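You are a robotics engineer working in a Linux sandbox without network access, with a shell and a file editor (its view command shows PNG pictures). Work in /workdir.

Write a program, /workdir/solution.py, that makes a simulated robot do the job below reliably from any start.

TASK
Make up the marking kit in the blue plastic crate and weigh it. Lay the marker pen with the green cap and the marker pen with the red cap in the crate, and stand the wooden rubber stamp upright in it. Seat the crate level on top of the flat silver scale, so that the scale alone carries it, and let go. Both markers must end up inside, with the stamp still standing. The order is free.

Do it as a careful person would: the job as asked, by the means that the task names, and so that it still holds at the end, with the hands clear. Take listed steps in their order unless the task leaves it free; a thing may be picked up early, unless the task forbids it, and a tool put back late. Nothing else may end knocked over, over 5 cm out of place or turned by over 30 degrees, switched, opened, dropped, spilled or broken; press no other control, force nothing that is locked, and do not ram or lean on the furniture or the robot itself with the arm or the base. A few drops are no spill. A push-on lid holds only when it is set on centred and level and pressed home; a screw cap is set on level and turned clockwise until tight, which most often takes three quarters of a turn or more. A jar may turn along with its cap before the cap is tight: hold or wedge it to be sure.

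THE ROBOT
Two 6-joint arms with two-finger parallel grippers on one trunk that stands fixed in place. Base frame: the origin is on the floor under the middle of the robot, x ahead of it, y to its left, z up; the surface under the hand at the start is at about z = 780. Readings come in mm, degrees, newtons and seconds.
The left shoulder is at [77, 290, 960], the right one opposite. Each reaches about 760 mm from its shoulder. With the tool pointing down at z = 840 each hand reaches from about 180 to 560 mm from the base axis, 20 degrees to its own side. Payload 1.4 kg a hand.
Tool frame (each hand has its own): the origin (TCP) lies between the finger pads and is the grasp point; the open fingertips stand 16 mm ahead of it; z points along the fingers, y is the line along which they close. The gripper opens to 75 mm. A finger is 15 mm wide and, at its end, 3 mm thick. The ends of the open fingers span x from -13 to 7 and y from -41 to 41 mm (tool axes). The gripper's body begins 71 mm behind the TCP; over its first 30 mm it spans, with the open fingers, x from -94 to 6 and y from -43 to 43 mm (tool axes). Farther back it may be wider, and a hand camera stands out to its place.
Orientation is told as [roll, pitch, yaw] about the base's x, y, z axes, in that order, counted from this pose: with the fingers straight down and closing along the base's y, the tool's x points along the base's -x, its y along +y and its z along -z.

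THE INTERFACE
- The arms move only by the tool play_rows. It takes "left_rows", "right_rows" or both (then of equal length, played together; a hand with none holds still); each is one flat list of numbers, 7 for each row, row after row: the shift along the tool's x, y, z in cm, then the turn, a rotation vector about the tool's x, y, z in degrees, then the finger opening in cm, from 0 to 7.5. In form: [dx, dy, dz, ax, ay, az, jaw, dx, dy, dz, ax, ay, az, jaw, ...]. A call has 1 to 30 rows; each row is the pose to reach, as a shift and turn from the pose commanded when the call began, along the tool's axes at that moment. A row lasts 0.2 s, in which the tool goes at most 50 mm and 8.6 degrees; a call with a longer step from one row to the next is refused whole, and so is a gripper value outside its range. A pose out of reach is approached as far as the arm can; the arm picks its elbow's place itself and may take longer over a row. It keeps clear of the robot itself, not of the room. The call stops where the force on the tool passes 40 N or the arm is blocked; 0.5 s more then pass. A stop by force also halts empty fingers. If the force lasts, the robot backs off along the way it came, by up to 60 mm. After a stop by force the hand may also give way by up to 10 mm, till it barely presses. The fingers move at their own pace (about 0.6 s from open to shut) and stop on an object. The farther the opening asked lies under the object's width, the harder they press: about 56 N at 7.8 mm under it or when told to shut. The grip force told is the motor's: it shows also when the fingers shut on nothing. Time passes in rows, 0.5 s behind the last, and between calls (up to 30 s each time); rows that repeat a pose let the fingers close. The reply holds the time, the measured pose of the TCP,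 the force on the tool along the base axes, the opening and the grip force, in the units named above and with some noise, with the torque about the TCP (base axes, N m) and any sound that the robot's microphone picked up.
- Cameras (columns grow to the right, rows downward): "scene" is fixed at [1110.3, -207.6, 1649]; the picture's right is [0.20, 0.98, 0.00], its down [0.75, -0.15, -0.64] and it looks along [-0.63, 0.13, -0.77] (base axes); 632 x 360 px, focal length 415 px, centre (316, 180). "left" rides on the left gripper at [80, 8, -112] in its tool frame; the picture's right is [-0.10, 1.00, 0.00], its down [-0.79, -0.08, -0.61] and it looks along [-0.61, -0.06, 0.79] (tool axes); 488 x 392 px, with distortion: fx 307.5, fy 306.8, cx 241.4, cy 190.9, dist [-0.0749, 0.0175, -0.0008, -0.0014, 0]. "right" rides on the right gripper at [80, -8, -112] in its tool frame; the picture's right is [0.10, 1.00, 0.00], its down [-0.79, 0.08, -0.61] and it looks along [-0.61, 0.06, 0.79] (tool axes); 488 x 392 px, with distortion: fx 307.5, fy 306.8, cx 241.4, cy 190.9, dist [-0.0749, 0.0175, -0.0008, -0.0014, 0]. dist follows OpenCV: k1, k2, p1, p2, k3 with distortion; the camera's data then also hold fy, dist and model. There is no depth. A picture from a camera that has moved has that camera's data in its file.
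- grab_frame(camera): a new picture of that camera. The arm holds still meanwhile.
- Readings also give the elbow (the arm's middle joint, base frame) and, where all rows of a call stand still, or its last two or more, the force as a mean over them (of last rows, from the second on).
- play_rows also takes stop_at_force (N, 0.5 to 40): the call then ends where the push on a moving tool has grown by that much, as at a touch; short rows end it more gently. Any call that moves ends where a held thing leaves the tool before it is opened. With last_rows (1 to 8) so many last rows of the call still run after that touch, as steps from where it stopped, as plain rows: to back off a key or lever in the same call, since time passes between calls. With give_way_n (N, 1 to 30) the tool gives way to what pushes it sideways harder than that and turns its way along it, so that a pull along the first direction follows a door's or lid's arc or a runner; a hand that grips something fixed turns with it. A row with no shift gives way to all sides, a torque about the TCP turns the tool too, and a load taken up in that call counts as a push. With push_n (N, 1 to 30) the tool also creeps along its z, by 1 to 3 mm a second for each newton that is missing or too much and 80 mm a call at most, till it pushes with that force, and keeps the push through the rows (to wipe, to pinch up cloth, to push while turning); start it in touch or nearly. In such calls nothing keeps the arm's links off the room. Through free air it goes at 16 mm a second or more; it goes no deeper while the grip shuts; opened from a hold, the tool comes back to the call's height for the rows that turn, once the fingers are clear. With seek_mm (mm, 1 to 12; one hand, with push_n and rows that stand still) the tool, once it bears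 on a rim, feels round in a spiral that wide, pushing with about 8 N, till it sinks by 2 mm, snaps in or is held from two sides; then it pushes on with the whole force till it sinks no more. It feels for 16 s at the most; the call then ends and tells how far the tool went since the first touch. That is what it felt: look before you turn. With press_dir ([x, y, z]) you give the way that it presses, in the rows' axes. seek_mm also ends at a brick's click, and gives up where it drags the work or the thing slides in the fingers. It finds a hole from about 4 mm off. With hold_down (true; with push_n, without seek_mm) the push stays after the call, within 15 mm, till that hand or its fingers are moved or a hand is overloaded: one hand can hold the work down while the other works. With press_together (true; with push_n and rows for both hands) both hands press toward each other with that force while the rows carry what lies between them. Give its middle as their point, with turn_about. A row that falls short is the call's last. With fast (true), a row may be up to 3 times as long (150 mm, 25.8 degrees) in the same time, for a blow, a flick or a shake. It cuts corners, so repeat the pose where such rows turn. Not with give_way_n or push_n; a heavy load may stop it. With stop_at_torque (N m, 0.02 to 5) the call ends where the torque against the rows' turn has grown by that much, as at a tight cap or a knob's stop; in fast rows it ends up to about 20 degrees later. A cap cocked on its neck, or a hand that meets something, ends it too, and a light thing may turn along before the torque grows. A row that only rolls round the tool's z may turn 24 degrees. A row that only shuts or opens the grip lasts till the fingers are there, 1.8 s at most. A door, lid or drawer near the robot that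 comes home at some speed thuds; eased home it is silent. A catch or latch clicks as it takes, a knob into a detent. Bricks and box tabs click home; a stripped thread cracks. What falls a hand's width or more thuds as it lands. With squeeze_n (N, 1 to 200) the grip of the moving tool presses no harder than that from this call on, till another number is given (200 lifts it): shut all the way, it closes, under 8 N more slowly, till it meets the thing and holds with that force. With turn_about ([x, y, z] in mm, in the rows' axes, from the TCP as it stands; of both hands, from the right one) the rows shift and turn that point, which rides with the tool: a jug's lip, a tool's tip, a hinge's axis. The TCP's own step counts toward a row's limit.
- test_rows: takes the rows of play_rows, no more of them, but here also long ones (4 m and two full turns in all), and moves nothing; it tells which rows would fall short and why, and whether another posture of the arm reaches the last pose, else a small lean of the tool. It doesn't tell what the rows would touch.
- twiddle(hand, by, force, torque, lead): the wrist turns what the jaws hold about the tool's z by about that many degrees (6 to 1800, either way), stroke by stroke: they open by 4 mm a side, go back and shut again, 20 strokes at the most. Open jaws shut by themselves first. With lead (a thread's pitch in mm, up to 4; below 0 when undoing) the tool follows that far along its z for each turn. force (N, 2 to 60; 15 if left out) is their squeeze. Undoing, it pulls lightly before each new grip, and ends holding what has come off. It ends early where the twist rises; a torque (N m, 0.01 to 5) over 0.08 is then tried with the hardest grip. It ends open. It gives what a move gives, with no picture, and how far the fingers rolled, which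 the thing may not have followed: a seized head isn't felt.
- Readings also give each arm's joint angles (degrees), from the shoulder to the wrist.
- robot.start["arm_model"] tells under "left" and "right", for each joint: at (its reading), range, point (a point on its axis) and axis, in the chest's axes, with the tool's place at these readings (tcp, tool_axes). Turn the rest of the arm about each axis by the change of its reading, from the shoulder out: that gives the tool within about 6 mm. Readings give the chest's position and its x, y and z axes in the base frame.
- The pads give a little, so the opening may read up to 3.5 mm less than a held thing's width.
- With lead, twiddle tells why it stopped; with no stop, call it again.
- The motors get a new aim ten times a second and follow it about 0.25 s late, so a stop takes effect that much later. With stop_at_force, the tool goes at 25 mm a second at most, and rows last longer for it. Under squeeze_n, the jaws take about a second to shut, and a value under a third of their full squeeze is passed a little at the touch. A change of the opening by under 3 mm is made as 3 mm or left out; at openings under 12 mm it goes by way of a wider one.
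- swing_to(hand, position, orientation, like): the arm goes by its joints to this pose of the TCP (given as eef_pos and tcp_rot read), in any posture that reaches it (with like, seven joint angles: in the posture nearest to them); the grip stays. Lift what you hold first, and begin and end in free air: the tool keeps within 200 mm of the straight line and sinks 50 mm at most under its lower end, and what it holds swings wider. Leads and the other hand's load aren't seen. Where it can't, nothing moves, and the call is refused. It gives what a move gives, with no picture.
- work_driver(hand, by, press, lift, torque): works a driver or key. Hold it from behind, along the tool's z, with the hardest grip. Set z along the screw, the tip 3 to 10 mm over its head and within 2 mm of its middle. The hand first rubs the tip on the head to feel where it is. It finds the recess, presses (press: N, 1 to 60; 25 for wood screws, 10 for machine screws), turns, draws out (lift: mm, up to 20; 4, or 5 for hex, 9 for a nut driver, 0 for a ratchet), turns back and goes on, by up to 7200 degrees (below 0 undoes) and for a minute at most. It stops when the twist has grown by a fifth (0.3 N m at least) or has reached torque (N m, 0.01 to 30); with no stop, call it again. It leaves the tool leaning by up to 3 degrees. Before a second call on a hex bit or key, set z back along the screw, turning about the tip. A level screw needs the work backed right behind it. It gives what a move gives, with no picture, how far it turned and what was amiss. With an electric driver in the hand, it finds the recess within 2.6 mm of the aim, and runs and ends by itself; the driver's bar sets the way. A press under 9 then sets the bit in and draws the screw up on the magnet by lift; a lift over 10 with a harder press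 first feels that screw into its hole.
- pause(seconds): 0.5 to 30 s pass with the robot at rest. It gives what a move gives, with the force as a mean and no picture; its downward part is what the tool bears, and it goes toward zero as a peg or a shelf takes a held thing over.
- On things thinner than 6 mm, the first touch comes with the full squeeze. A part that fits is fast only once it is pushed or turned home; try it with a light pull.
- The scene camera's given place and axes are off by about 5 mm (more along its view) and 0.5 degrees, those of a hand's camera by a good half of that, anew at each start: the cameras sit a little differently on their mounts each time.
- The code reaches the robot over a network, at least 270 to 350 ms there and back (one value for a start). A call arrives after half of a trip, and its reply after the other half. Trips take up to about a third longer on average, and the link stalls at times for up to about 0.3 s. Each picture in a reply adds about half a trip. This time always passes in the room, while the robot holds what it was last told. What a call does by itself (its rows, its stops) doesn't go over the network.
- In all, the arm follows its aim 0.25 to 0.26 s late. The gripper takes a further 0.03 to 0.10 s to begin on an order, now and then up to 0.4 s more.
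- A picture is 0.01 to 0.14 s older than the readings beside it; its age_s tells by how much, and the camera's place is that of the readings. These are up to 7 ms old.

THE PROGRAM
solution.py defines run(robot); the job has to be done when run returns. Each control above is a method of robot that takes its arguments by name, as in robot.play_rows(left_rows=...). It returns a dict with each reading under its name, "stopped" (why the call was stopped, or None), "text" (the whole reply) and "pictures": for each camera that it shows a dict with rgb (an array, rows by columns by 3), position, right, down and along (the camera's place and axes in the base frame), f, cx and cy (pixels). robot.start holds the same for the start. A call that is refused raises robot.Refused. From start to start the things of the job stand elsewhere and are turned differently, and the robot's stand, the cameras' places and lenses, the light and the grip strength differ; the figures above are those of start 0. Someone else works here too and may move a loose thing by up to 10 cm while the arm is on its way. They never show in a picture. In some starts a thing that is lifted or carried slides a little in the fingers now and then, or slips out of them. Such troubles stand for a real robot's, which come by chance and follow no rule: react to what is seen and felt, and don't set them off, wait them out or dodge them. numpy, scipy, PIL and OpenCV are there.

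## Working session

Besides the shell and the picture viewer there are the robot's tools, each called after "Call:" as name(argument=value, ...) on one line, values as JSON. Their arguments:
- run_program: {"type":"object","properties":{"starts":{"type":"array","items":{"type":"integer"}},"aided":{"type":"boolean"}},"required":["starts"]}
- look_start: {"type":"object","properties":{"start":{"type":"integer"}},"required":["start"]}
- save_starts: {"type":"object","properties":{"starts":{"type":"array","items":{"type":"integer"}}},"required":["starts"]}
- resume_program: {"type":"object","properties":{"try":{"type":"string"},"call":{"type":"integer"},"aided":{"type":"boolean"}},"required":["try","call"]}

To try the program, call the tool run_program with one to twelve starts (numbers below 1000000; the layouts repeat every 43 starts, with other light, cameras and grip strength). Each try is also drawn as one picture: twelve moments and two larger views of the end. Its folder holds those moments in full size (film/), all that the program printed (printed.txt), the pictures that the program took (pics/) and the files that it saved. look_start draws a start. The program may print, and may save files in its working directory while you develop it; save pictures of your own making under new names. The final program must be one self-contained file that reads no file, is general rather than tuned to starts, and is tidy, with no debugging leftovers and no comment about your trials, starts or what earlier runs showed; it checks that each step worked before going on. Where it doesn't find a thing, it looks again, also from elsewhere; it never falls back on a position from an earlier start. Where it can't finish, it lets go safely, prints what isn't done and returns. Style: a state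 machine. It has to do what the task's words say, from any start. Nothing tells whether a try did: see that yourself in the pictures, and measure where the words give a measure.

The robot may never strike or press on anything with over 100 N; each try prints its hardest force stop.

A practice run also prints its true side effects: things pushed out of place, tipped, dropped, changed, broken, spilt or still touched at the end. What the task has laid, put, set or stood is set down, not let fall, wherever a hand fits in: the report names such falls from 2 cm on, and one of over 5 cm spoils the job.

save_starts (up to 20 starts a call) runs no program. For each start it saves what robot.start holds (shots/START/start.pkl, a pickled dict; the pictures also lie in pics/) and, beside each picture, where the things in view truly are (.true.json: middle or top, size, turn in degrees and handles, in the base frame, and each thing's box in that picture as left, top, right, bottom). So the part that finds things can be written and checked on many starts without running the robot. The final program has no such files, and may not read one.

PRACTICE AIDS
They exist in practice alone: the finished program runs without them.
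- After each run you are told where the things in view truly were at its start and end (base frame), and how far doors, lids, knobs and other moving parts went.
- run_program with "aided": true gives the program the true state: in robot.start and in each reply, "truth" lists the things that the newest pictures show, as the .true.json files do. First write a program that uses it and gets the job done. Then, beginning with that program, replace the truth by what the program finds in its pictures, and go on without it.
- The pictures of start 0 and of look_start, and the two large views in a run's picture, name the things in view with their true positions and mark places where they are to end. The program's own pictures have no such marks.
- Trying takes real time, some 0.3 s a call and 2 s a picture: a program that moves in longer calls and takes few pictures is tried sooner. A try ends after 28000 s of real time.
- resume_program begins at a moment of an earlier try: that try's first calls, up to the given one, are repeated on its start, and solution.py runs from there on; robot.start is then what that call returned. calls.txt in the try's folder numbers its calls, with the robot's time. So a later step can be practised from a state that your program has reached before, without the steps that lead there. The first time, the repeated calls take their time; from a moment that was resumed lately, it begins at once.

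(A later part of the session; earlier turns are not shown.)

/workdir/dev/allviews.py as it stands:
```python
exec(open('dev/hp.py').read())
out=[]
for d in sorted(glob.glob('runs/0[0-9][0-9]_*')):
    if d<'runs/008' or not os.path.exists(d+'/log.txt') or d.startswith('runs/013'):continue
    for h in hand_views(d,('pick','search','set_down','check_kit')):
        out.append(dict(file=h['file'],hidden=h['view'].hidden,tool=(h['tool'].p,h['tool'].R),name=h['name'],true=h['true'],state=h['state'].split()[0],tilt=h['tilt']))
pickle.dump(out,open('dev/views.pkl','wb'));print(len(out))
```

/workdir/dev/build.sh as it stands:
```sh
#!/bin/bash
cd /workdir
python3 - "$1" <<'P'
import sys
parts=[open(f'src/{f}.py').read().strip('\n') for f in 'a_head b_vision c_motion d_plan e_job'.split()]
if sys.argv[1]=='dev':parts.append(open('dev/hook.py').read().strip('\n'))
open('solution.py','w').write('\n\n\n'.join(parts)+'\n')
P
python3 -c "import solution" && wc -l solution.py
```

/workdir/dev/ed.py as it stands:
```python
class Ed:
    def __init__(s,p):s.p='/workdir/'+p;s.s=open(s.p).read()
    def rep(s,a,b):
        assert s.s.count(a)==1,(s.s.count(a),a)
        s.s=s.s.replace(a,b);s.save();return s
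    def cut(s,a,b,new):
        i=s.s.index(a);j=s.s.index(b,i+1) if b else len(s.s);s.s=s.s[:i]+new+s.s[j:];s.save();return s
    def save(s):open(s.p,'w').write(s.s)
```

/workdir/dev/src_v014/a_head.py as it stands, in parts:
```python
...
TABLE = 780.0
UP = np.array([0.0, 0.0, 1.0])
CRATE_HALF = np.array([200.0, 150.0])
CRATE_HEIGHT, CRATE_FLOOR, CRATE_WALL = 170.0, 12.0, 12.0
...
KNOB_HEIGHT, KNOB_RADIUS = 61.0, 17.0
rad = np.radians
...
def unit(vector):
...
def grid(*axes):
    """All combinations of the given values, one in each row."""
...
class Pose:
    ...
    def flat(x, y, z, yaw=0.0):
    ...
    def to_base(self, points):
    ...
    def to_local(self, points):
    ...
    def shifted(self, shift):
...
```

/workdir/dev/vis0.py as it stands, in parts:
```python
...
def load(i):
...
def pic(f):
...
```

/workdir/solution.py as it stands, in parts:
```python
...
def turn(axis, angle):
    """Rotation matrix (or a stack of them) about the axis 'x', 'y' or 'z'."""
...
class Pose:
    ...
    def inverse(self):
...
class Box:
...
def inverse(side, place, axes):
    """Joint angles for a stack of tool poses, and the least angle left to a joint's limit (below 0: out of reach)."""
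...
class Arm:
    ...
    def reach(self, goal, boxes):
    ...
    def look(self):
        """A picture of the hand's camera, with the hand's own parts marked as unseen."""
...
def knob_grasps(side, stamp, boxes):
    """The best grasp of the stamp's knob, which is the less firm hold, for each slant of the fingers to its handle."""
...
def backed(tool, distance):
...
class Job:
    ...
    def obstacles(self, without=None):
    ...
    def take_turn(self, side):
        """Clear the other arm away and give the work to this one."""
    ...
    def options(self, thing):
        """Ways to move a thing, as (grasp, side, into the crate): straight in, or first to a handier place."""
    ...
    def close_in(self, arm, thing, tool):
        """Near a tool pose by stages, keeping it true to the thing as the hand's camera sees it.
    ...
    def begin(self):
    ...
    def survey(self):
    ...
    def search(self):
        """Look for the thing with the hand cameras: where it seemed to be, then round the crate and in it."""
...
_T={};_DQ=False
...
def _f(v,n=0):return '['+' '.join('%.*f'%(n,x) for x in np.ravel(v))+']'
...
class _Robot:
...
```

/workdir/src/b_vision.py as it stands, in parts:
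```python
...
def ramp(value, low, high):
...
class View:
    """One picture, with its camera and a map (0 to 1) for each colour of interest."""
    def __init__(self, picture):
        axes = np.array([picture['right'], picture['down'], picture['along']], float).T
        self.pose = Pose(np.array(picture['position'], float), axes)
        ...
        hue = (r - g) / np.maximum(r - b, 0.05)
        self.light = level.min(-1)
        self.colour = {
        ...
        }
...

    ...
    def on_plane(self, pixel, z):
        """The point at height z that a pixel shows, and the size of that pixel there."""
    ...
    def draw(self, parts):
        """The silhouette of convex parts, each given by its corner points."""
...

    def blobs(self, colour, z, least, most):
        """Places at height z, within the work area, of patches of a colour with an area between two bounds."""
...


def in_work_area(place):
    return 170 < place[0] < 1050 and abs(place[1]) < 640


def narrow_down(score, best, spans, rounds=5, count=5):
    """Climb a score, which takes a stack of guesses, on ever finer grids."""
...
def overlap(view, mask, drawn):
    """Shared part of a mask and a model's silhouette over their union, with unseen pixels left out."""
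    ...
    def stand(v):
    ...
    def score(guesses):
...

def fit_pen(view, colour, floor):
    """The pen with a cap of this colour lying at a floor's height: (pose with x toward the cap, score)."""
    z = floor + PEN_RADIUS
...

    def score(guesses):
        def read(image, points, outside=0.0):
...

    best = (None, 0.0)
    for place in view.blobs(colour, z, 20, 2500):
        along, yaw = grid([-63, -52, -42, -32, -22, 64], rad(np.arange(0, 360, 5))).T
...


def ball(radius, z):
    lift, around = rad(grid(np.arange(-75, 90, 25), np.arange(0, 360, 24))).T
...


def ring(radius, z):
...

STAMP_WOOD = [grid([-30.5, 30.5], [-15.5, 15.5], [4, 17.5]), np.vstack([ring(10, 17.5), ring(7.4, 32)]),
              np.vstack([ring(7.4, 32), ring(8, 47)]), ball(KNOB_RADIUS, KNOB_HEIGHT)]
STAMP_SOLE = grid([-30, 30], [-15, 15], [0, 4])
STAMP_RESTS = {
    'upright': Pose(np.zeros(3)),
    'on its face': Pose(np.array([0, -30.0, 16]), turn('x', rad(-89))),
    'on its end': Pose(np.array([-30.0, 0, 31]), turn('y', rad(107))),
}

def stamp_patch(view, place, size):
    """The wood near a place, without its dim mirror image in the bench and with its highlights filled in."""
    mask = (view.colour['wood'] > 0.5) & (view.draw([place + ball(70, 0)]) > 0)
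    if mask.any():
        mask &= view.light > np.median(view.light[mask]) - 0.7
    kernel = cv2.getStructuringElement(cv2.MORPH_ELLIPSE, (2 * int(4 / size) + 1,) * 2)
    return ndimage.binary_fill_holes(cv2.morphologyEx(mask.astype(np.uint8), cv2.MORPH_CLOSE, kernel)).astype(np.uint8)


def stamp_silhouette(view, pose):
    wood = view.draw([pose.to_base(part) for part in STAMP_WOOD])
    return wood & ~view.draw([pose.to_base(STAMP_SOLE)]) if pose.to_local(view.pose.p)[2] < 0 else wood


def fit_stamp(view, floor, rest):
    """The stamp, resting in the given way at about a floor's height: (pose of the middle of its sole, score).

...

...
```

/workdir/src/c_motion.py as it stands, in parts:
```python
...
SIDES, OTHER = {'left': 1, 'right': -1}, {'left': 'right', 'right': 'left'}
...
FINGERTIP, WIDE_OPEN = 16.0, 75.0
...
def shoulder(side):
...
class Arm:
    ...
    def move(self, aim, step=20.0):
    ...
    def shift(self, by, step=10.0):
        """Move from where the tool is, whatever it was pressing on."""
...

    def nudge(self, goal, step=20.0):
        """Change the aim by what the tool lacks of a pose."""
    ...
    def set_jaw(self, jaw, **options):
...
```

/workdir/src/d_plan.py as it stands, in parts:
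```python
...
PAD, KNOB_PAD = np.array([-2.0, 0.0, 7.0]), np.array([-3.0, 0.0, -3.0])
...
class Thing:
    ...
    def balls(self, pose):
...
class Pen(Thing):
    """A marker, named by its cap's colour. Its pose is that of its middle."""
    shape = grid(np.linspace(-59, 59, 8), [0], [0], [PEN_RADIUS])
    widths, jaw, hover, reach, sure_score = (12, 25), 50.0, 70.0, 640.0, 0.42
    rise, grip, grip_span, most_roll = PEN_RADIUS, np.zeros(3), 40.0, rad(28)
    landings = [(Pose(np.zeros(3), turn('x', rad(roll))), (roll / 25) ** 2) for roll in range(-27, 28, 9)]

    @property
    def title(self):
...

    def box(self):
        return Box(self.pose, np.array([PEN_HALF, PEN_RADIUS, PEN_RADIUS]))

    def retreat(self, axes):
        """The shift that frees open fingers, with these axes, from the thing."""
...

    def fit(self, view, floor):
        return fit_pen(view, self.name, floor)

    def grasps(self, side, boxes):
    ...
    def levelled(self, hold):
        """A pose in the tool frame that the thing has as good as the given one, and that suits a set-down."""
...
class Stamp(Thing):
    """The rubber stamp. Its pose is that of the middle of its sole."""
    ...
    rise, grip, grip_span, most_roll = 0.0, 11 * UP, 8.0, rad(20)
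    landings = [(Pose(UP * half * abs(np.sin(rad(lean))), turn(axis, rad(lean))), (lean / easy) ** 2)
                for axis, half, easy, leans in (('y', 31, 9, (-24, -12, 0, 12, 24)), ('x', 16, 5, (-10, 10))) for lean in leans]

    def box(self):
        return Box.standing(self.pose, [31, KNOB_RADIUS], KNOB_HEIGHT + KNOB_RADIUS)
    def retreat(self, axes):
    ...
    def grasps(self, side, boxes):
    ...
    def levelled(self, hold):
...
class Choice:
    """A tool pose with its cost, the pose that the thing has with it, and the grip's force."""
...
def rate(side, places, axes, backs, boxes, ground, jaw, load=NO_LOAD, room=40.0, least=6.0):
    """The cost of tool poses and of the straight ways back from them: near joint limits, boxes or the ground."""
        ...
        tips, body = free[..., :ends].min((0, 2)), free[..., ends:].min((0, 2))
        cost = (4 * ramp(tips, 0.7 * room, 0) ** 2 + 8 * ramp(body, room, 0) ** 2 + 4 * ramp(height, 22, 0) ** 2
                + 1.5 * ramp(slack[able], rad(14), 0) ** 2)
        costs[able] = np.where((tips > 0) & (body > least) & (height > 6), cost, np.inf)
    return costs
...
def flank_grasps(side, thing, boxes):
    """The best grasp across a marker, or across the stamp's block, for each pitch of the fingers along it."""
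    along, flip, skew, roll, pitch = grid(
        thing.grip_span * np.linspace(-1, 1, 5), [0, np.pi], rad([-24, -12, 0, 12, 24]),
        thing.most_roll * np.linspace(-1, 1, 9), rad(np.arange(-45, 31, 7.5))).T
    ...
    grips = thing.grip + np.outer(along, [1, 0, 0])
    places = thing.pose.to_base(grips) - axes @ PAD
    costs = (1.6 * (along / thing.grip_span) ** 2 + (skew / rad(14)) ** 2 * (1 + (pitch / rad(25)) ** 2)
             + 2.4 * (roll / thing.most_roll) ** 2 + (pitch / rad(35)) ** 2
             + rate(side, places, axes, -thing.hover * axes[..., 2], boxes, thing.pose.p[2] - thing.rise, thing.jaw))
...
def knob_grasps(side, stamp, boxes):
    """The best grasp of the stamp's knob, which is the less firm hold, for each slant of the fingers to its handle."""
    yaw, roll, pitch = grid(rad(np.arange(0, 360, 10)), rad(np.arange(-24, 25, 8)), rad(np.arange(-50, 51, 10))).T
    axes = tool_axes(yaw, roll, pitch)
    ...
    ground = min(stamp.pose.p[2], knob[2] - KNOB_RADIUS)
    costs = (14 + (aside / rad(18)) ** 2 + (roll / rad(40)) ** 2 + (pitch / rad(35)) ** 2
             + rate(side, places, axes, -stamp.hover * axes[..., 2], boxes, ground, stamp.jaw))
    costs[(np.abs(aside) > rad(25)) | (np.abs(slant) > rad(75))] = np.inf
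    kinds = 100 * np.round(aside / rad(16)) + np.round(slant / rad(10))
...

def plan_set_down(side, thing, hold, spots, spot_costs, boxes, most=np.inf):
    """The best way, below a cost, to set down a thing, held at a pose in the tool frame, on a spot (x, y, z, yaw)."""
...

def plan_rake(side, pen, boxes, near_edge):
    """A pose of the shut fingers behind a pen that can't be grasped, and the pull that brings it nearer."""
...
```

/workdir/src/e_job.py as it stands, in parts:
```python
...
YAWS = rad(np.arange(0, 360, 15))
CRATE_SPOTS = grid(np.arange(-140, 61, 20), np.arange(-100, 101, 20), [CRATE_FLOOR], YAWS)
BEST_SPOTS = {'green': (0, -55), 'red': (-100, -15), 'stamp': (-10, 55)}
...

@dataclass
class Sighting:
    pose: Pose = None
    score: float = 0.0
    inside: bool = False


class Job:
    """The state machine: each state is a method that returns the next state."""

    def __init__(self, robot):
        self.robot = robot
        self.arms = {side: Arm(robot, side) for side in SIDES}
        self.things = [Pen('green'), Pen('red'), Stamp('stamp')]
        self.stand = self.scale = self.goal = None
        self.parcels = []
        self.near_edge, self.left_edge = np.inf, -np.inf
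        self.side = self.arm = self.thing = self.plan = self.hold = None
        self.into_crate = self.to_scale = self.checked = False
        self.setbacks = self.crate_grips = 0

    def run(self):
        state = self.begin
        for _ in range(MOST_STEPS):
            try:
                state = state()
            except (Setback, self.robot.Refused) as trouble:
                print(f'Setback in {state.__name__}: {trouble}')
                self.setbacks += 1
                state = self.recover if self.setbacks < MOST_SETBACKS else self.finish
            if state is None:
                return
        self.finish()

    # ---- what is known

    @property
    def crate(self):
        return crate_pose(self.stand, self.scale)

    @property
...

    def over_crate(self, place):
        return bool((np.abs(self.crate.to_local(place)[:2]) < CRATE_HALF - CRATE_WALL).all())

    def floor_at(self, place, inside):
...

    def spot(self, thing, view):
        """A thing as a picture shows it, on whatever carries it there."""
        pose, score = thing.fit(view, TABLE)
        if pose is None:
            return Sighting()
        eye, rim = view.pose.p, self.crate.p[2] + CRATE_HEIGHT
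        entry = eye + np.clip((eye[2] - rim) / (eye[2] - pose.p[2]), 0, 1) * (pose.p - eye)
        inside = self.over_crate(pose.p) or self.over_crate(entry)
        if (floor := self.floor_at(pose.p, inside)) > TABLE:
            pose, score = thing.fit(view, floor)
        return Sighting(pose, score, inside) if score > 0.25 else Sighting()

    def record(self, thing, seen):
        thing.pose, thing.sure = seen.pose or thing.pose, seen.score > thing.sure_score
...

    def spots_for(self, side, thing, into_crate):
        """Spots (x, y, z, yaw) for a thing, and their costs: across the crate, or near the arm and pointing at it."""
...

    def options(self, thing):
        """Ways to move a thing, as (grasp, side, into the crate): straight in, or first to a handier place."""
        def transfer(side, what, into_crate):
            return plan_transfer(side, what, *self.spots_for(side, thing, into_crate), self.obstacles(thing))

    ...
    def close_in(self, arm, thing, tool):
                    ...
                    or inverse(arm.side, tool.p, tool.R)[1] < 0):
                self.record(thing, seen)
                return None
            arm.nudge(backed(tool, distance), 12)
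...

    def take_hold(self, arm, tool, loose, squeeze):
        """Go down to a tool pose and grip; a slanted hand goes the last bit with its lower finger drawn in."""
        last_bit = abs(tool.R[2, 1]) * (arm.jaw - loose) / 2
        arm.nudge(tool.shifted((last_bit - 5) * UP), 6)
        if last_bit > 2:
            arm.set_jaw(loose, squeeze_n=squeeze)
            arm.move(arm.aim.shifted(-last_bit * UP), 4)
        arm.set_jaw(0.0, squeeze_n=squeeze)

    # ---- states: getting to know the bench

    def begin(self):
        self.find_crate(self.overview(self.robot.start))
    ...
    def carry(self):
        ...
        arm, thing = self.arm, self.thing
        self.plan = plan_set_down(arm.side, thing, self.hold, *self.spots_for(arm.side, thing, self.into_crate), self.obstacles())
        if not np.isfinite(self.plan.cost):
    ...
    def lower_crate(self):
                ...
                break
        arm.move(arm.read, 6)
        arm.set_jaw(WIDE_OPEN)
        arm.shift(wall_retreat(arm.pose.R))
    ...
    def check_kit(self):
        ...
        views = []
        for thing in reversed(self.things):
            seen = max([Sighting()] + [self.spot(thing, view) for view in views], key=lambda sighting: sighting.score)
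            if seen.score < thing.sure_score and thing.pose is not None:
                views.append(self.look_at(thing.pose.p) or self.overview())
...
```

View /workdir/dev/v.png

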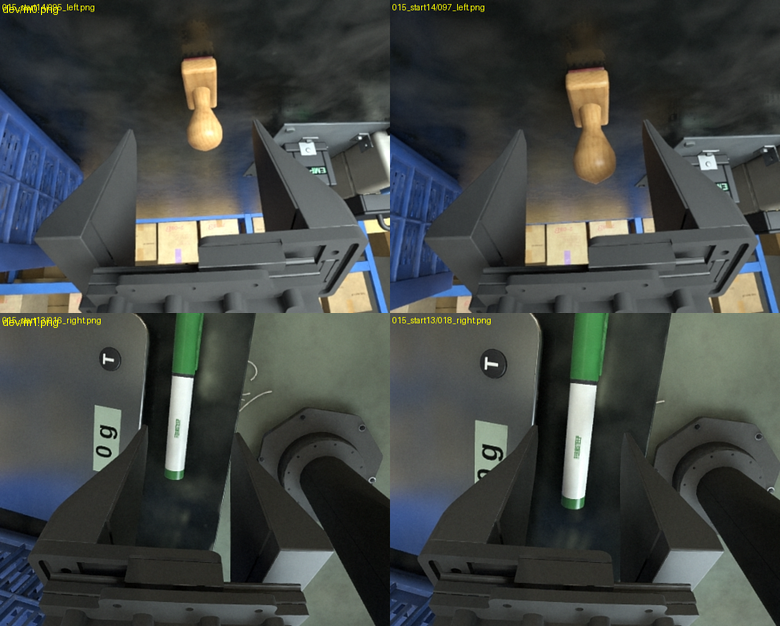

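```bash
cd /workdir; python3 - <<'P'
import sys;sys.path.insert(0,'dev')
from ed import Ed
e=Ed('src/b_vision.py')
e.cut('    def blobs(self','def in_work_area','''    def blobs(self, colour, least, most):
        """The middles of a colour's patches within the work area, with an area between two bounds; the largest first."""
        mask = cv2.morphologyEx((self.colour[colour] > 0.5).astype(np.uint8), cv2.MORPH_CLOSE, np.ones((5, 5)))
        _, _, stats, middles = cv2.connectedComponentsWithStats(mask)
        found = []
        for pixels, middle in zip(stats[1:, cv2.CC_STAT_AREA], middles[1:]):
            place, size = self.on_plane(middle, TABLE + 30)
            if pixels >= 4 and least < pixels * size ** 2 < most and in_work_area(place):
                found.append((pixels * size ** 2, middle))
        return [middle for _, middle in sorted(found, key=lambda blob: -blob[0])]


''')
e.rep('''def fit_pen(view, colour, floor):
    """The pen with a cap of this colour lying at a floor's height: (pose with x toward the cap, score)."""''','''def fit_pen(view, pixel, colour, floor):
    """The pen whose cap or tail shows at a pixel, lying at a floor's height: (pose with x toward the cap, score)."""''')
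e.cut('''    best = (None, 0.0)
    for place in view.blobs(colour''','def ball(','''    place = view.on_plane(pixel, z)[0]
    along, yaw = grid([-63, -52, -42, -32, -22, 64], rad(np.arange(0, 360, 5))).T
    guesses = np.stack([place[0] + along * np.cos(yaw), place[1] + along * np.sin(yaw), yaw], -1)
    fits = [narrow_down(score, first, [8, 8, rad(7)]) for first in guesses[np.argsort(-score(guesses))[:3]]]
    (x, y, heading), value = max(fits, key=lambda fit: fit[1])
    return Pose.flat(x, y, z, heading), value


''')
e.rep('''np.vstack([ring(7.4, 32), ring(8, 47)]), ball(KNOB_RADIUS, KNOB_HEIGHT)]''','''np.vstack([ring(7.4, 32), ring(8, 41)]), np.vstack([ring(8, 41), ball(KNOB_RADIUS, KNOB_HEIGHT)])]''')
e.cut('def fit_stamp(',None,'''def fit_stamp(view, pixel, floor, rest):
    """The stamp at a pixel, resting in the given way at a floor's height: (pose of the middle of its sole, score).

    Its size in the picture helps to tell its distance, which the camera's height alone tells badly at a slant.
    """
    place, size = view.on_plane(pixel, floor + (35 if rest == 'upright' else 16))
    mask, ray = stamp_patch(view, place, size), unit(place - view.pose.p)

    def pose(v):
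        return Pose.flat(place[0] + v[0], place[1] + v[1], floor, rad(v[2])).shifted(v[3] * ray) @ STAMP_RESTS[rest]

    def cost(v):
        return PRIOR * (v[3] * ray[2] / 10) ** 2 - overlap(view, mask, stamp_silhouette(view, pose(v)))

    firsts = [min(grid([-12, 0, 12], [-12, 0, 12], [yaw], [0]), key=cost) for yaw in range(0, 180 if rest == 'upright' else 360, 30)]
    fit, _ = min((simplex(cost, first, [6, 6, 15, 15], 60) for first in sorted(firsts, key=cost)[:4]), key=lambda fit: fit[1])
    fit, value = simplex(cost, fit, [3, 3, 8, 10])
    drawn = stamp_silhouette(view, pose(fit))
    in_sight = (drawn & ~view.hidden).sum() / max(drawn.sum(), 1)
    return pose(fit).shifted(-fit[3] * ray[2] * UP), -value * ramp(in_sight, 0.1, 0.6)
''')
P
sed -i "s/sorted(glob.glob('runs\/0\[0-9\]\[0-9\]_\*'))/sorted(glob.glob('runs\/01[45]_*'))/" dev/allviews.py; python3 dev/allviews.py
cat > dev/ts.py <<'P'
exec(open('dev/hp.py').read())
V=pickle.load(open('dev/views.pkl','rb'))
W0=[w.copy() for w in STAMP_WOOD];PRIOR=0.001
S=[]
for h in V:
    if h['name']!='stamp' or h['tilt']!='0' or h['state']!='pick':continue
    v=View(pic(h['file']));v.hidden=h['hidden'];floor=h['true'][2]-39
    b=v.blobs('wood',120,9000)
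    if not b:continue
    px=min(b,key=lambda p:np.linalg.norm(v.on_plane(p,floor+35)[0]-h['true']))
    S.append((v,px,floor,h))
o=simplex
last=[None]
def simplex(*a):
    r=o(*a);last[0]=r[0];return r
out=[]
for v,px,floor,h in S:
    p,s=fit_stamp(v,px,floor,'upright');pl=v.on_plane(px,floor+35)[0];ray=unit(pl-v.pose.p)
    out.append([np.degrees(np.arccos(-ray[2])),np.linalg.norm(pl-v.pose.p),last[0][3],last[0][3]*ray[2],s*100])
out=np.array(out);out=out[out[:,0].argsort()]
print('; '.join(' '.join('%d'%x for x in r) for r in out))
P
python3 dev/ts.py
```

```text
320
3 173 1 -1 92; 6 168 13 -13 95; 6 218 -2 2 85; 6 212 15 -14 96; 6 182 -1 1 87; 8 215 3 -2 94; 8 254 12 -12 96; 9 216 10 -10 97; 11 182 0 0 95; 12 213 0 0 89; 12 218 2 -2 95; 13 216 3 -3 93; 15 179 3 -2 93; 17 168 0 0 89; 25 171 9 -8 90; 26 217 16 -14 89; 38 221 0 0 91; 39 219 5 -3 96; 40 210 16 -12 93; 41 174 5 -3 93; 42 208 18 -13 91; 43 182 0 0 90; 45 168 16 -11 92; 45 218 9 -6 90; 46 215 9 -6 90; 46 211 5 -3 95; 49 197 15 -10 95; 50 228 3 -2 89; 50 183 11 -7 88; 50 171 5 -3 93; 53 169 10 -6 86; 53 173 3 -1 91; 54 209 9 -5 95; 54 209 9 -5 95; 54 224 2 -1 92; 54 210 8 -5 95; 55 210 8 -4 95; 55 208 9 -5 95; 56 217 8 -4 95; 56 216 23 -12 93; 56 231 -1 0 92; 57 217 24 -13 93; 57 152 15 -8 92; 59 187 6 -3 93; 60 180 1 0 92; 60 171 11 -5 88; 60 173 11 -5 88; 60 220 27 -13 83; 61 172 12 -5 85; 61 173 11 -5 87; 61 173 11 -5 86; 61 174 12 -6 82; 62 205 25 -11 81; 62 155 30 -13 71; 63 238 22 -10 81; 63 156 32 -14 73; 63 242 21 -9 81; 64 235 24 -10 81; 64 232 24 -10 77; 66 219 26 -10 76; 66 205 20 -8 75; 66 209 22 -8 73; 66 205 35 -13 56; 67 197 14 -5 72; 69 144 29 -10 71
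```

```bash
cd /workdir; cat >> dev/ts.py <<'P'
ims=[]
G=[]
for v,px,floor,h in S:
    pl=v.on_plane(px,floor+35)[0];ray=unit(pl-v.pose.p)
    if np.degrees(np.arccos(-ray[2]))>59.5:G.append((v,px,floor,h,ray))
for v,px,floor,h,ray in G[::2][:9]:
    p,s=fit_stamp(v,px,floor,'upright');p=p.shifted(last[0][3]*ray[2]*UP)
    rgb=pic(h['file'])['rgb'].copy();dr=stamp_silhouette(v,p);m=stamp_patch(v,*v.on_plane(px,floor+35))
    ys,xs=np.nonzero(dr);cy,cx=int(ys.mean()),int(xs.mean())
    crop=lambda a:np.pad(a,((110,110),(55,55))+((0,0),)*(a.ndim-2))[cy:cy+220,cx:cx+110]
    ims.append(np.vstack([crop(rgb),np.dstack([crop(m)*255,crop(dr)*255,crop(v.hidden)*200]).astype(np.uint8)]))
cv2.imwrite('dev/v.png',np.hstack(ims)[...,::-1])
P
python3 dev/ts.py >/dev/null
```

```text
(no output)
```

View /workdir/dev/v.png

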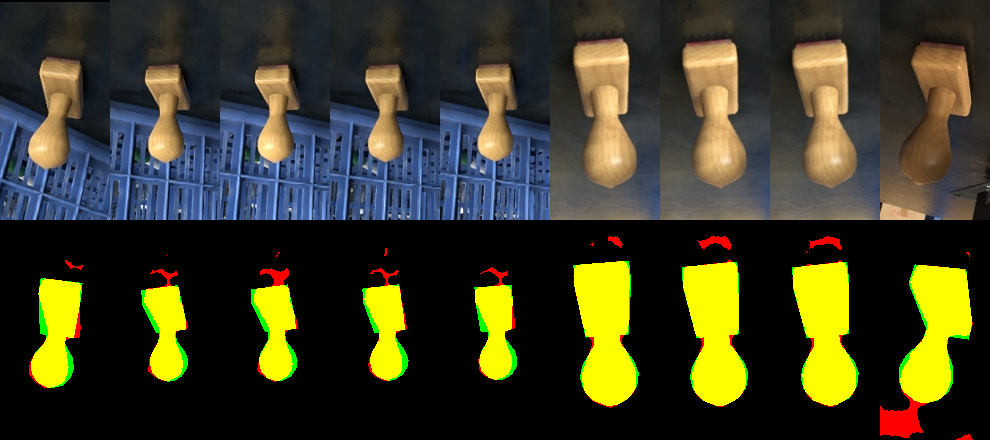

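```bash
cd /workdir; python3 - <<'P'
import sys;sys.path.insert(0,'dev')
from ed import Ed
e=Ed('src/b_vision.py')
e.rep("PRIOR *","0.02 *")
e.cut('STAMP_WOOD = ','STAMP_SOLE','''STAMP_WOOD = [grid([-29.5, 29.5], [-15, 15], [4.5, 17]), np.vstack([ring(9.5, 17), ring(7.4, 32)]),
              np.vstack([ring(7.4, 32), ring(8, 41)]), np.vstack([ring(8, 41), ball(16.3, KNOB_HEIGHT - 1)])]
''')
e.cut('def stamp_patch','def stamp_sil','''def stamp_patch(view, place, size):
    """The wood near a place, without its dim mirror image in the bench and with its highlights filled in."""
    mask = (view.colour['wood'] > 0.5) & (view.draw([place + ball(70, 0)]) > 0)
    if mask.any():
        mask &= (view.light > np.median(view.light[mask]) - 0.7) & (view.warmth > 0.5 * np.median(view.warmth[mask]))
    labels, _ = ndimage.label(mask)
    areas = np.bincount(labels.ravel(), mask.ravel())
    mask = (areas[labels] > 0.15 * areas.max()).astype(np.uint8)
    kernel = cv2.getStructuringElement(cv2.MORPH_ELLIPSE, (2 * int(4 / size) + 1,) * 2)
    return ndimage.binary_fill_holes(cv2.morphologyEx(mask, cv2.MORPH_CLOSE, kernel)).astype(np.uint8)


''')
e.rep("self.light = level.min(-1)","self.light, self.warmth = level.min(-1), r - b")
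e=Ed('src/d_plan.py')
e.rep('''    def fit(self, view, floor):
        return fit_pen(view, self.name, floor)
''','''    def blobs(self, view):
        return view.blobs(self.name, 20, 2500)

    def fit(self, view, pixel, floor):
        return fit_pen(view, pixel, self.name, floor)
''')
e.rep('''    def fit(self, view, floor):
        upright, *others = (fit_stamp(view, floor, rest)''','''    def blobs(self, view):
        return view.blobs('wood', 120, 9000)

    def fit(self, view, pixel, floor):
        upright, *others = (fit_stamp(view, pixel, floor, rest)''')
e.rep("(12, 25), 50.0, 70.0, 640.0, 0.42","(12, 25), 44.0, 70.0, 640.0, 0.45")
e.rep('''    along, flip, skew, roll, pitch = grid(
        thing.grip_span * np.linspace(-1, 1, 5), [0, np.pi], rad([-24, -12, 0, 12, 24]),''','''    along, aside, flip, skew, roll, pitch = grid(
        thing.grip_span * np.linspace(-1, 1, 5), [-6, 0, 6], [0, np.pi], rad([-24, -12, 0, 12, 24]),''')
e.rep("places = thing.pose.to_base(grips) - axes @ PAD","places = thing.pose.to_base(grips + np.outer(aside, [0, 1, 0])) - axes @ PAD")
e.rep("+ 2.4 * (roll / thing.most_roll) ** 2 + (pitch / rad(35)) ** 2","+ (aside / 8) ** 2 + 2.4 * (roll / thing.most_roll) ** 2 + (pitch / rad(35)) ** 2")
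e.rep('''        cost = (4 * ramp(tips, 0.7 * room, 0) ** 2 + 8 * ramp(body, room, 0) ** 2 + 4 * ramp(height, 22, 0) ** 2
                + 1.5 * ramp(slack[able], rad(14), 0) ** 2)
        costs[able] = np.where((tips > 0) & (body > least) & (height > 6), cost, np.inf)''','''        cost = (3 * ramp(tips, 0.7 * room, 0) ** 2 + 16 * ramp(tips, 9, -4) ** 2 + 8 * ramp(body, room, 0) ** 2
                + 4 * ramp(height, 22, 0) ** 2 + 1.5 * ramp(slack[able], rad(14), 0) ** 2)
        costs[able] = np.where((tips > -4) & (body > least) & (height > 6), cost, np.inf)''')
e=Ed('src/e_job.py')
e.rep('''    def over_crate(self, place):
        return bool((np.abs(self.crate.to_local(place)[:2]) < CRATE_HALF - CRATE_WALL).all())''','''    def over_crate(self, place, margin=-CRATE_WALL):
        return bool((np.abs(self.crate.to_local(place)[:2]) < CRATE_HALF + margin).all())''')
e.cut('    def spot(self','    def record','''    def spot(self, thing, view):
        """A thing as a picture shows it, on whatever carries it there."""
        eye, rim = view.pose.p, self.crate.p[2] + CRATE_HEIGHT
        sightings = []
        for pixel in thing.blobs(view):
            place = view.on_plane(pixel, TABLE + 30)[0]
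            entry = eye + np.clip((eye[2] - rim) / (eye[2] - place[2]), 0, 1) * (place - eye)
            inside = self.over_crate(place) or self.over_crate(entry)
            if len(sightings) < 4 and (not inside or self.over_crate(place, 50)):
                sightings.append(Sighting(*thing.fit(view, pixel, self.floor_at(place, inside)), inside))
        return best_sighting(sightings)

''')
e.rep('''class Job:
''','''def best_sighting(sightings):
    return max((seen for seen in sightings if seen.score > 0.25), key=lambda seen: seen.score, default=Sighting())


class Job:
''')
e.rep("seen = max([Sighting()] + [self.spot(thing, view) for view in views], key=lambda sighting: sighting.score)","seen = best_sighting(self.spot(thing, view) for view in views)")
e.rep("for thing in reversed(self.things):","for thing in [thing for thing in reversed(self.things) if thing.packed]:")
e.rep("if seen.score < thing.sure_score and thing.pose is not None:","if seen.score < thing.sure_score + 0.1:")
e.rep('''            self.record(thing, seen)
        self.checked''','''            self.record(thing, seen)
        self.checked''')
e.cut('    def take_hold','    # ---- states: getting','''    def take_hold(self, arm, tool, loose, squeeze):
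        """Go down to a tool pose and grip without pressing; a slanted hand goes the last bit with narrowed fingers."""
        last_bit = abs(tool.R[2, 1]) * (arm.jaw - loose) / 2
        arm.nudge(tool.shifted((last_bit - 5) * UP), 6)
        if last_bit > 2:
            arm.ease()
            arm.set_jaw(loose, squeeze_n=squeeze)
            arm.shift(-(last_bit + 6) * UP, 5)
        arm.ease()
        arm.set_jaw(0.0, squeeze_n=squeeze)

''')
e.rep("arm.move(arm.read, 6)\n        arm.set_jaw(WIDE_OPEN)","arm.ease()\n        arm.set_jaw(WIDE_OPEN)")
e=Ed('src/c_motion.py')
e.rep('''    def nudge(self''','''    def ease(self):
        """Stop pressing on whatever the tool touches."""
        self.move(self.read, 8)

    def nudge(self''')
P
sed -i 's/PRIOR=0.001/pass/' dev/ts.py; python3 dev/ts.py; grep -n "def fit" dev/hook.py; grep -n "thing.jaw - 8" src/*
```

```text
3 173 -3 3 92; 6 168 5 -5 91; 6 218 -4 4 84; 6 212 3 -3 95; 6 182 -4 4 85; 8 215 -4 3 94; 8 254 1 -1 96; 9 216 1 -1 97; 11 182 -5 5 94; 12 213 -4 4 88; 12 218 -4 3 94; 13 216 2 -2 95; 15 179 1 -1 95; 17 168 -1 1 87; 25 171 1 -1 90; 26 217 2 -2 89; 38 221 -6 4 90; 39 219 -2 1 96; 40 210 5 -4 93; 41 174 0 0 97; 42 208 7 -5 92; 43 182 -6 4 90; 45 168 8 -6 93; 45 218 1 -1 90; 46 215 1 -1 90; 46 211 -1 1 96; 49 197 6 -4 95; 50 228 -3 2 89; 50 183 4 -2 88; 50 171 0 0 96; 53 169 4 -2 89; 53 173 -3 2 92; 54 209 1 0 96; 54 209 0 0 96; 54 224 -5 3 92; 54 210 0 0 96; 55 210 1 -1 96; 55 208 1 0 96; 56 217 1 0 96; 56 216 14 -8 92; 56 231 -7 3 91; 57 217 16 -8 92; 57 152 9 -5 93; 59 187 -1 0 92; 60 180 -3 1 92; 60 171 4 -2 95; 60 173 4 -2 96; 60 220 15 -7 84; 61 172 5 -2 96; 61 173 5 -2 96; 61 173 5 -2 95; 61 174 6 -2 95; 62 205 16 -7 84; 62 155 24 -11 91; 63 238 14 -6 84; 63 156 23 -10 90; 63 242 12 -5 85; 64 235 14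 -6 84; 64 232 15 -6 84; 66 219 18 -7 84; 66 205 11 -4 83; 66 209 15 -6 83; 66 205 24 -9 56; 67 197 12 -4 84; 69 144 20 -7 83
src/d_plan.py:178:                side, places, axes, thing.retreat(axes), boxes, spots[0, 2], thing.jaw - 8, thing.balls(hold), room=45, least=14)
src/e_job.py:378:        arm.set_jaw(thing.jaw - 8)
```

```bash
cd /workdir; cat > dev/exp1.py <<'P'

def run(robot):
    job=Job(_Robot(robot));job.begin();job.survey();st=job.thing=job.things[2]
    if not st.sure:job.search()
    arm=job.take_turn('left')
    g=min(knob_grasps('left',st,job.obstacles(st)),key=lambda c:c.cost)
    arm.set_jaw(75.);arm.reach(backed(g.tool,105),job.obstacles())
    tool=job.close_in(arm,st,g.tool);arm.nudge(tool,6);arm.set_jaw(0.,squeeze_n=15)
    arm.shift(50*UP)
    def tell(w):
        arm.look();print(w,'w %.1f'%arm.width,'grip',job.robot.last.get('left_grip_force'),_T['stamp'].get('tilt'),_T['stamp']['centre'],'tool',_f(arm.pose.p),'%.0f'%np.degrees(np.arccos(-arm.pose.R[2,2])))
    tell('lifted')
    for sign in (1,-1):
        goal=arm.aim@Pose(np.zeros(3),turn('y',sign*rad(45)))
        if inverse('left',goal.p,goal.R)[1]>0:break
    arm.move(goal);tell('tilted')
    for n in (8,5,3,2,1):
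        arm.set_jaw(0.,squeeze_n=n);print('  F',job.robot.last.get('left_grip_force'));tell(n)
    arm.set_jaw(0.,squeeze_n=15)
    arm.move(arm.aim@Pose(np.zeros(3),turn('y',-sign*rad(45))));tell('back')
P
dev/build.sh dev; cat dev/exp1.py >> solution.py
```

```text
1563 solution.py
```

Call:
run_program(starts=[21], aided=true)

```text
start 21: the program ran to its end; ended at 52 s after 30 calls; force stops 0; side effects: stamp is still touched; picture: runs/016_start21/film.png
truly, at the start (base frame, mm): marker pen middle [332.0, -247.0, 789.0], turned 105.0 degrees; route crate top [521.0, 137.0, 792.0], turned -179.0 degrees; marker pen middle [550.0, 334.0, 789.0], turned 0.0 degrees; rubber stamp middle [482.0, 406.0, 819.0], turned -12.0 degrees; plastic crate middle [521.0, 137.0, 865.0], turned -179.0 degrees; kitchen scale middle [604.0, -215.0, 789.0], turned 98.0 degrees
truly, at the end (base frame, mm): marker pen middle [332.0, -247.0, 789.0], turned 105.0 degrees; route crate top [521.0, 137.0, 792.0], turned -179.0 degrees; marker pen middle [550.0, 334.0, 789.0], turned 0.0 degrees; rubber stamp middle [481.0, 405.0, 871.0], turned -12.0 degrees; plastic crate middle [521.0, 137.0, 865.0], turned -179.0 degrees; kitchen scale middle [604.0, -215.0, 789.0], turned 98.0 degrees
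truly, parts that move: printer lid turns from 0 (shut) to 105 (open) degrees: -0 at the start, -0 to -0 on the way, -0 at the end
lifted w 29.7 grip None 1 [479.0, 404.0, 859.0] tool [471 407 874] 9
tilted w 29.7 grip None 44 [490.0, 400.0, 867.0] tool [468 409 870] 51
  F 10.8
8 w 29.7 grip None 43 [489.0, 400.0, 866.0] tool [467 408 869] 51
  F 6.2
5 w 29.7 grip None 43 [489.0, 400.0, 866.0] tool [467 408 869] 51
  F 6.4
3 w 29.7 grip None 43 [489.0, 400.0, 866.0] tool [467 408 869] 51
  F 6.0
2 w 29.7 grip None 43 [489.0, 400.0, 866.0] tool [467 408 869] 51
  F 5.5
1 w 29.7 grip None 44 [490.0, 400.0, 867.0] tool [468 408 870] 51
back w 29.4 grip None 1 [481.0, 405.0, 871.0] tool [472 407 886] 10
```

```bash
cd /workdir; cat > dev/exp1.py <<'P'

def run(robot):
    job=Job(_Robot(robot));job.begin();job.survey();st=job.thing=job.things[2]
    if not st.sure:job.search()
    arm=job.take_turn('left')
    g=min(knob_grasps('left',st,job.obstacles(st)),key=lambda c:c.cost)
    arm.set_jaw(75.);arm.reach(backed(g.tool,105),job.obstacles())
    tool=job.close_in(arm,st,g.tool);arm.nudge(tool.shifted(5*UP),6)
    def tell(w):
        arm.look();print(w,'w %.1f'%arm.width,_T['stamp'].get('tilt'),_T['stamp']['centre'],'tool',_f(arm.pose.p),'%.0f'%np.degrees(np.arccos(-arm.pose.R[2,2])))
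    for n in (4,2,1):
        arm.set_jaw(45.);arm.set_jaw(0.,squeeze_n=n);arm.set_jaw(0.,squeeze_n=n);print('  F',job.robot.last.get('left_grip_force'))
        low=arm.aim
        arm.shift(30*UP,5)
        tell('lifted')
        for sign in (1,-1):
            goal=arm.aim@Pose(np.zeros(3),turn('y',sign*rad(45)))
            if inverse('left',goal.p,goal.R)[1]>0:break
        arm.move(goal);tell('tilted')
        arm.move(arm.aim@Pose(np.zeros(3),turn('y',-sign*rad(45))));tell('back')
        arm.move(low.shifted(-3*UP),4)
P
dev/build.sh dev; cat dev/exp1.py >> solution.py
```

```text
1563 solution.py
```

Call:
run_program(starts=[21], aided=true)

```text
start 21: the program ran to its end; ended at 82 s after 42 calls; force stops 0; side effects: stamp is still touched; picture: runs/017_start21/film.png
truly, at the start (base frame, mm): marker pen middle [332.0, -247.0, 789.0], turned 105.0 degrees; route crate top [521.0, 137.0, 792.0], turned -179.0 degrees; marker pen middle [550.0, 334.0, 789.0], turned 0.0 degrees; rubber stamp middle [482.0, 406.0, 819.0], turned -12.0 degrees; plastic crate middle [521.0, 137.0, 865.0], turned -179.0 degrees; kitchen scale middle [604.0, -215.0, 789.0], turned 98.0 degrees
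truly, at the end (base frame, mm): marker pen middle [332.0, -247.0, 789.0], turned 105.0 degrees; route crate top [521.0, 137.0, 792.0], turned -179.0 degrees; marker pen middle [550.0, 334.0, 789.0], turned 0.0 degrees; rubber stamp middle [482.0, 404.0, 819.0], turned -11.0 degrees; plastic crate middle [521.0, 137.0, 865.0], turned -179.0 degrees; kitchen scale middle [604.0, -215.0, 789.0], turned 98.0 degrees
truly, parts that move: printer lid turns from 0 (shut) to 105 (open) degrees: -0 at the start, -0 to -0 on the way, -0 at the end
  F 8.1
lifted w 30.5 2 [479.0, 403.0, 839.0] tool [471 407 859] 8
tilted w 30.5 43 [492.0, 399.0, 847.0] tool [468 407 854] 51
back w 30.5 2 [481.0, 405.0, 850.0] tool [473 408 870] 10
  F 6.4
lifted w 30.5 1 [478.0, 403.0, 838.0] tool [471 406 858] 9
tilted w 30.5 43 [492.0, 398.0, 847.0] tool [469 407 854] 51
back w 30.5 1 [481.0, 404.0, 851.0] tool [473 407 870] 10
  F 5.3
lifted w 30.0 1 [480.0, 403.0, 841.0] tool [472 408 857] 9
tilted w 30.0 44 [490.0, 399.0, 847.0] tool [469 406 850] 51
back w 30.0 0 [482.0, 405.0, 850.0] tool [473 408 865] 10
```

```bash
cd /workdir
python3 - <<'P'
import sys;sys.path.insert(0,'dev')
from ed import Ed
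e=Ed('src/b_vision.py')
e.rep("'on its face': Pose(np.array([0, -30.0, 16]), turn('x', rad(-89))),","'on its face': Pose(np.array([-30.0, 0, 16]), turn('y', rad(90)) @ turn('z', rad(90))),")
e=Ed('src/d_plan.py')
e.cut("    landings = [(Pose(UP * half","\n    def box(self):\n        return Box.standing",'''    landings = [(Pose(UP * half * abs(np.sin(rad(lean))), turn(axis, rad(lean))), (lean / easy) ** 2)
                for axis, half, easy, leans in (('y', 31, 10, (-33, -22, -11, 0, 11, 22, 33)), ('x', 16, 5, (-16, -8, 8, 16)))
                for lean in leans]
''')
P
dev/build.sh; cat > dev/tl.py <<'P'
import sys,time,numpy as np
sys.path.insert(0,'.')
from solution import *
rng=np.random.default_rng(int(sys.argv[1]))
def job(x,y):
    j=Job.__new__(Job);j.things=[Pen('green'),Pen('red'),Stamp('stamp')];j.stand=np.array([x,y,0,0.]);j.scale=Pose.flat(x+20,y-300,TABLE);j.parcels=[]
    j.near_edge,j.left_edge=x-190,y+300
    for t,(a,b) in zip(j.things,((0,-25),(-110,-15))):t.pose=j.crate@Pose.flat(a,b,21,1.8)
    return j
o=[]
for i in range(int(sys.argv[2])):
    j=job(rng.uniform(470,560),rng.uniform(-40,120));s=j.things[2];rest=['on its face','on its end'][i%2];inside=i%4>1
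    p=j.crate.to_base([rng.uniform(-60,130),rng.uniform(10,95),12]) if inside else j.crate.to_base([rng.uniform(-120,80),rng.uniform(195,330),0])
    yaw=rng.uniform(-np.pi,np.pi);s.pose=Pose.flat(*p,yaw)@STAMP_RESTS[rest];t=time.time()
    r=[(c.cost,side[0],into) for c,side,into in j.options(s)]
    o.append('%s%s %d,%d y%d: %s %ds'%(rest[7],'I'*inside,*j.crate.to_local(p)[:2],np.degrees(yaw),'/'.join('%.0f'%c[0] for c in r),time.time()-t))
print('; '.join(o))
P
(python3 dev/tl.py 0 16 & python3 dev/tl.py 1 16; wait)
```

```text
1473 solution.py
f -111,197 y112: 19/inf/18 10s; e 25,268 y156: 24/inf/19 10s; fI 102,12 y82: inf/inf 0s; eI 42,35 y-27: inf/inf 0s; f 14,282 y41: inf/inf 0s; e 76,287 y54: inf/inf 0s; fI -34,71 y9: inf/inf 0s; eI 109,89 y-51: inf/inf 0s; f -1,240 y-39: inf/inf 0s; e 4,206 y119: 26/inf/22 9s; fI 106,14 y-58: inf/inf 0s; eI 91,29 y-161: 25/25/19 9s; f -101,273 y-72: inf/inf 0s; e 68,244 y-142: 36/inf/26 6s; fI 23,91 y0: inf/inf 0s; eI 129,90 y-14: inf/inf 0s
f -91,323 y-67: inf/inf 0s; e -38,269 y-170: 23/inf/18 11s; fI 2,77 y-70: inf/inf 0s; eI 16,27 y-85: inf/inf 0s; f -22,327 y166: 26/inf/23 9s; e -64,216 y169: 25/inf/20 11s; fI 58,76 y40: inf/inf 0s; eI 40,49 y-157: 32/35/30 11s; f -1,230 y122: 21/inf/17 4s; e 30,214 y115: 24/inf/20 3s; fI -23,78 y-111: 32/40/24 4s; eI 103,84 y-10: inf/inf 0s; f 9,292 y120: 27/inf/22 3s; e 7,303 y166: 24/inf/20 2s; fI 109,45 y32: inf/inf 0s; eI 114,80 y138: inf/inf 0s
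```

```bash
cd /workdir; python3 - <<'P'
import sys;sys.path.insert(0,'dev')
from ed import Ed
e=Ed('src/d_plan.py')
e.rep("(np.abs(slant) > rad(75))","(np.abs(slant) > rad(110))")
e.rep('''                for lean in leans]
''','''                for lean in leans]
    rests = [(pose, 18.0) for rest, pose in STAMP_RESTS.items() if rest != 'upright']
''')
e.rep('''for roll in range(-27, 28, 9)]
''','''for roll in range(-27, 28, 9)]
    rests = []
''')
e.cut('def plan_set_down','def plan_rake','''@dataclass
class Room:
    """Where a thing may be set down: spots (x, y, z, yaw) and landings (poses on a spot), each with its cost."""
    spots: np.ndarray
    costs: np.ndarray
    landings: list


def plan_set_down(side, thing, hold, room, boxes, most=np.inf):
    """The best way, below a cost, to set down a thing that is held at a pose in the tool frame.

    A stamp that stays lying should point its knob at the arm, which can then stand it up.
    """
    best = Choice()
    middles, spins = room.spots[:, :3] + UP * thing.rise, turn('z', room.spots[:, 3])
    pointing_away = 1 + (unit(middles - shoulder(side)) * spins[:, :, 0]).sum(-1)
    for landing, extra in sorted(room.landings, key=lambda option: option[1]):
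        if extra < min(best.cost, most):
            tool, lying = landing @ thing.levelled(hold).inverse(), landing.R[2, 2] < 0.5
            places, axes = middles + spins @ tool.p, spins @ tool.R
            costs = extra + room.costs + 4 * lying * pointing_away + rate(
                side, places, axes, thing.retreat(axes), boxes, room.spots[0, 2], thing.jaw - 8, thing.balls(hold), 45, 14)
            i = costs.argmin()
            if costs[i] < best.cost:
                spot = Pose(middles[i], spins[i])
                best = Choice(costs[i], Pose(places[i], axes[i]), spot @ landing if lying else spot)
    return best


def plan_transfer(side, thing, room, boxes):
    """The best grasp that allows the thing to be set down, with the cost of both, and that set-down."""
    best, best_landing = Choice(), Choice()
    for grasp in sorted(thing.grasps(side, boxes), key=lambda choice: choice.cost):
        if grasp.cost < best.cost:
            landing = plan_set_down(side, thing, grasp.tool.inverse() @ grasp.thing, room, boxes, best.cost - grasp.cost)
            grasp.cost += landing.cost
            if grasp.cost < best.cost:
                best, best_landing = grasp, landing
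    return best, best_landing


''')
e=Ed('src/e_job.py')
e.cut('    def spots_for','    def options','''    def room_for(self, side, thing, into_crate):
        """Where a thing may go: across the crate, or on the bench near the arm and in line with it."""
        if into_crate:
            spots = np.column_stack([self.crate.to_base(CRATE_SPOTS[:, :3]), CRATE_SPOTS[:, 3] + self.stand[2]])
            costs = ((CRATE_SPOTS[:, :2] - BEST_SPOTS[thing.name]) ** 2).sum(-1) / 90 ** 2 + np.cos(CRATE_SPOTS[:, 3]) ** 2 / 2
            return Room(spots, costs, thing.landings)
        across = self.stand[1] + SIDES[side] * np.arange(240, 421, 30)
        spots = grid(max(self.near_edge + 50, 400) + np.arange(0, 121, 30), across, [TABLE], YAWS)
        x, y = (spots[:, :2] - shoulder(side)[:2]).T
        costs = ((np.hypot(x, y) - 380) / 110) ** 2 + np.sin(spots[:, 3] - np.arctan2(y, x)) ** 2
        return Room(spots, costs, thing.landings + thing.rests)

''')
e.rep("*self.spots_for(side, thing, into_crate)","self.room_for(side, thing, into_crate)")
e.rep("*self.spots_for(arm.side, thing, self.into_crate)","self.room_for(arm.side, thing, self.into_crate)")
P
dev/build.sh; (python3 dev/tl.py 0 16 & python3 dev/tl.py 1 16; wait)
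```

```text
1490 solution.py
f -111,197 y112: 19/inf/18 10s; e 25,268 y156: 24/inf/19 9s; fI 102,12 y82: inf/inf 0s; eI 42,35 y-27: inf/inf 0s; f 14,282 y41: inf/inf/51 3s; e 76,287 y54: inf/inf 0s; fI -34,71 y9: inf/inf 0s; eI 109,89 y-51: inf/inf 0s; f -1,240 y-39: inf/inf/54 10s; e 4,206 y119: 26/inf/22 9s; fI 106,14 y-58: inf/inf 0s; eI 91,29 y-161: 25/25/19 8s; f -101,273 y-72: inf/inf/50 7s; e 68,244 y-142: 36/inf/26 9s; fI 23,91 y0: inf/inf 0s; eI 129,90 y-14: inf/inf 0s
f -91,323 y-67: 31/inf/31 10s; e -38,269 y-170: 23/inf/18 12s; fI 2,77 y-70: inf/inf 0s; eI 16,27 y-85: inf/inf 0s; f -22,327 y166: 26/inf/23 5s; e -64,216 y169: 25/inf/20 11s; fI 58,76 y40: inf/inf 0s; eI 40,49 y-157: 31/31/29 9s; f -1,230 y122: 21/inf/17 7s; e 30,214 y115: 24/inf/20 10s; fI -23,78 y-111: 32/40/24 6s; eI 103,84 y-10: inf/inf 0s; f 9,292 y120: 27/inf/22 5s; e 7,303 y166: 24/inf/20 3s; fI 109,45 y32: inf/inf 0s; eI 114,80 y138: inf/inf 0s
```

```bash
cd /workdir; python3 - <<'P'
import sys;sys.path.insert(0,'dev')
from ed import Ed
e=Ed('src/d_plan.py')
e.rep("(np.abs(slant) > rad(110))","(slant < -rad(145)) | (slant > rad(105))")
e.rep("rad(np.arange(-24, 25, 8)), rad(np.arange(-50, 51, 10))","rad(np.arange(-32, 33, 8)), rad(np.arange(-48, 49, 8))")
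e.rep("+ (roll / rad(40)) ** 2 + (pitch / rad(35)) ** 2\n             + rate(side, places, axes, -stamp","+ (roll / rad(22)) ** 2 + (pitch / rad(35)) ** 2\n             + rate(side, places, axes, -stamp")
P
dev/build.sh; (python3 dev/tl.py 0 16 & python3 dev/tl.py 1 16; wait)
```

```text
1490 solution.py
f -111,197 y112: 19/inf/18 10s; e 25,268 y156: 24/inf/19 9s; fI 102,12 y82: inf/inf 0s; eI 42,35 y-27: inf/inf/51 5s; f 14,282 y41: inf/inf/52 5s; e 76,287 y54: inf/inf/58 6s; fI -34,71 y9: inf/inf 0s; eI 109,89 y-51: inf/inf 0s; f -1,240 y-39: inf/inf/53 17s; e 4,206 y119: 24/inf/22 10s; fI 106,14 y-58: inf/inf 0s; eI 91,29 y-161: 27/25/20 18s; f -101,273 y-72: inf/inf/50 8s; e 68,244 y-142: 37/inf/26 8s; fI 23,91 y0: inf/inf/66 3s; eI 129,90 y-14: inf/inf 0s
f -91,323 y-67: 31/inf/27 13s; e -38,269 y-170: 24/inf/18 10s; fI 2,77 y-70: inf/inf 0s; eI 16,27 y-85: inf/48/68 6s; f -22,327 y166: 24/inf/24 7s; e -64,216 y169: 26/inf/22 13s; fI 58,76 y40: inf/inf 0s; eI 40,49 y-157: 30/31/30 9s; f -1,230 y122: 21/inf/17 8s; e 30,214 y115: 25/inf/20 12s; fI -23,78 y-111: 29/42/28 8s; eI 103,84 y-10: inf/inf/58 3s; f 9,292 y120: 28/inf/23 10s; e 7,303 y166: 23/inf/20 4s; fI 109,45 y32: inf/inf/56 6s; eI 114,80 y138: inf/inf 0s
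```

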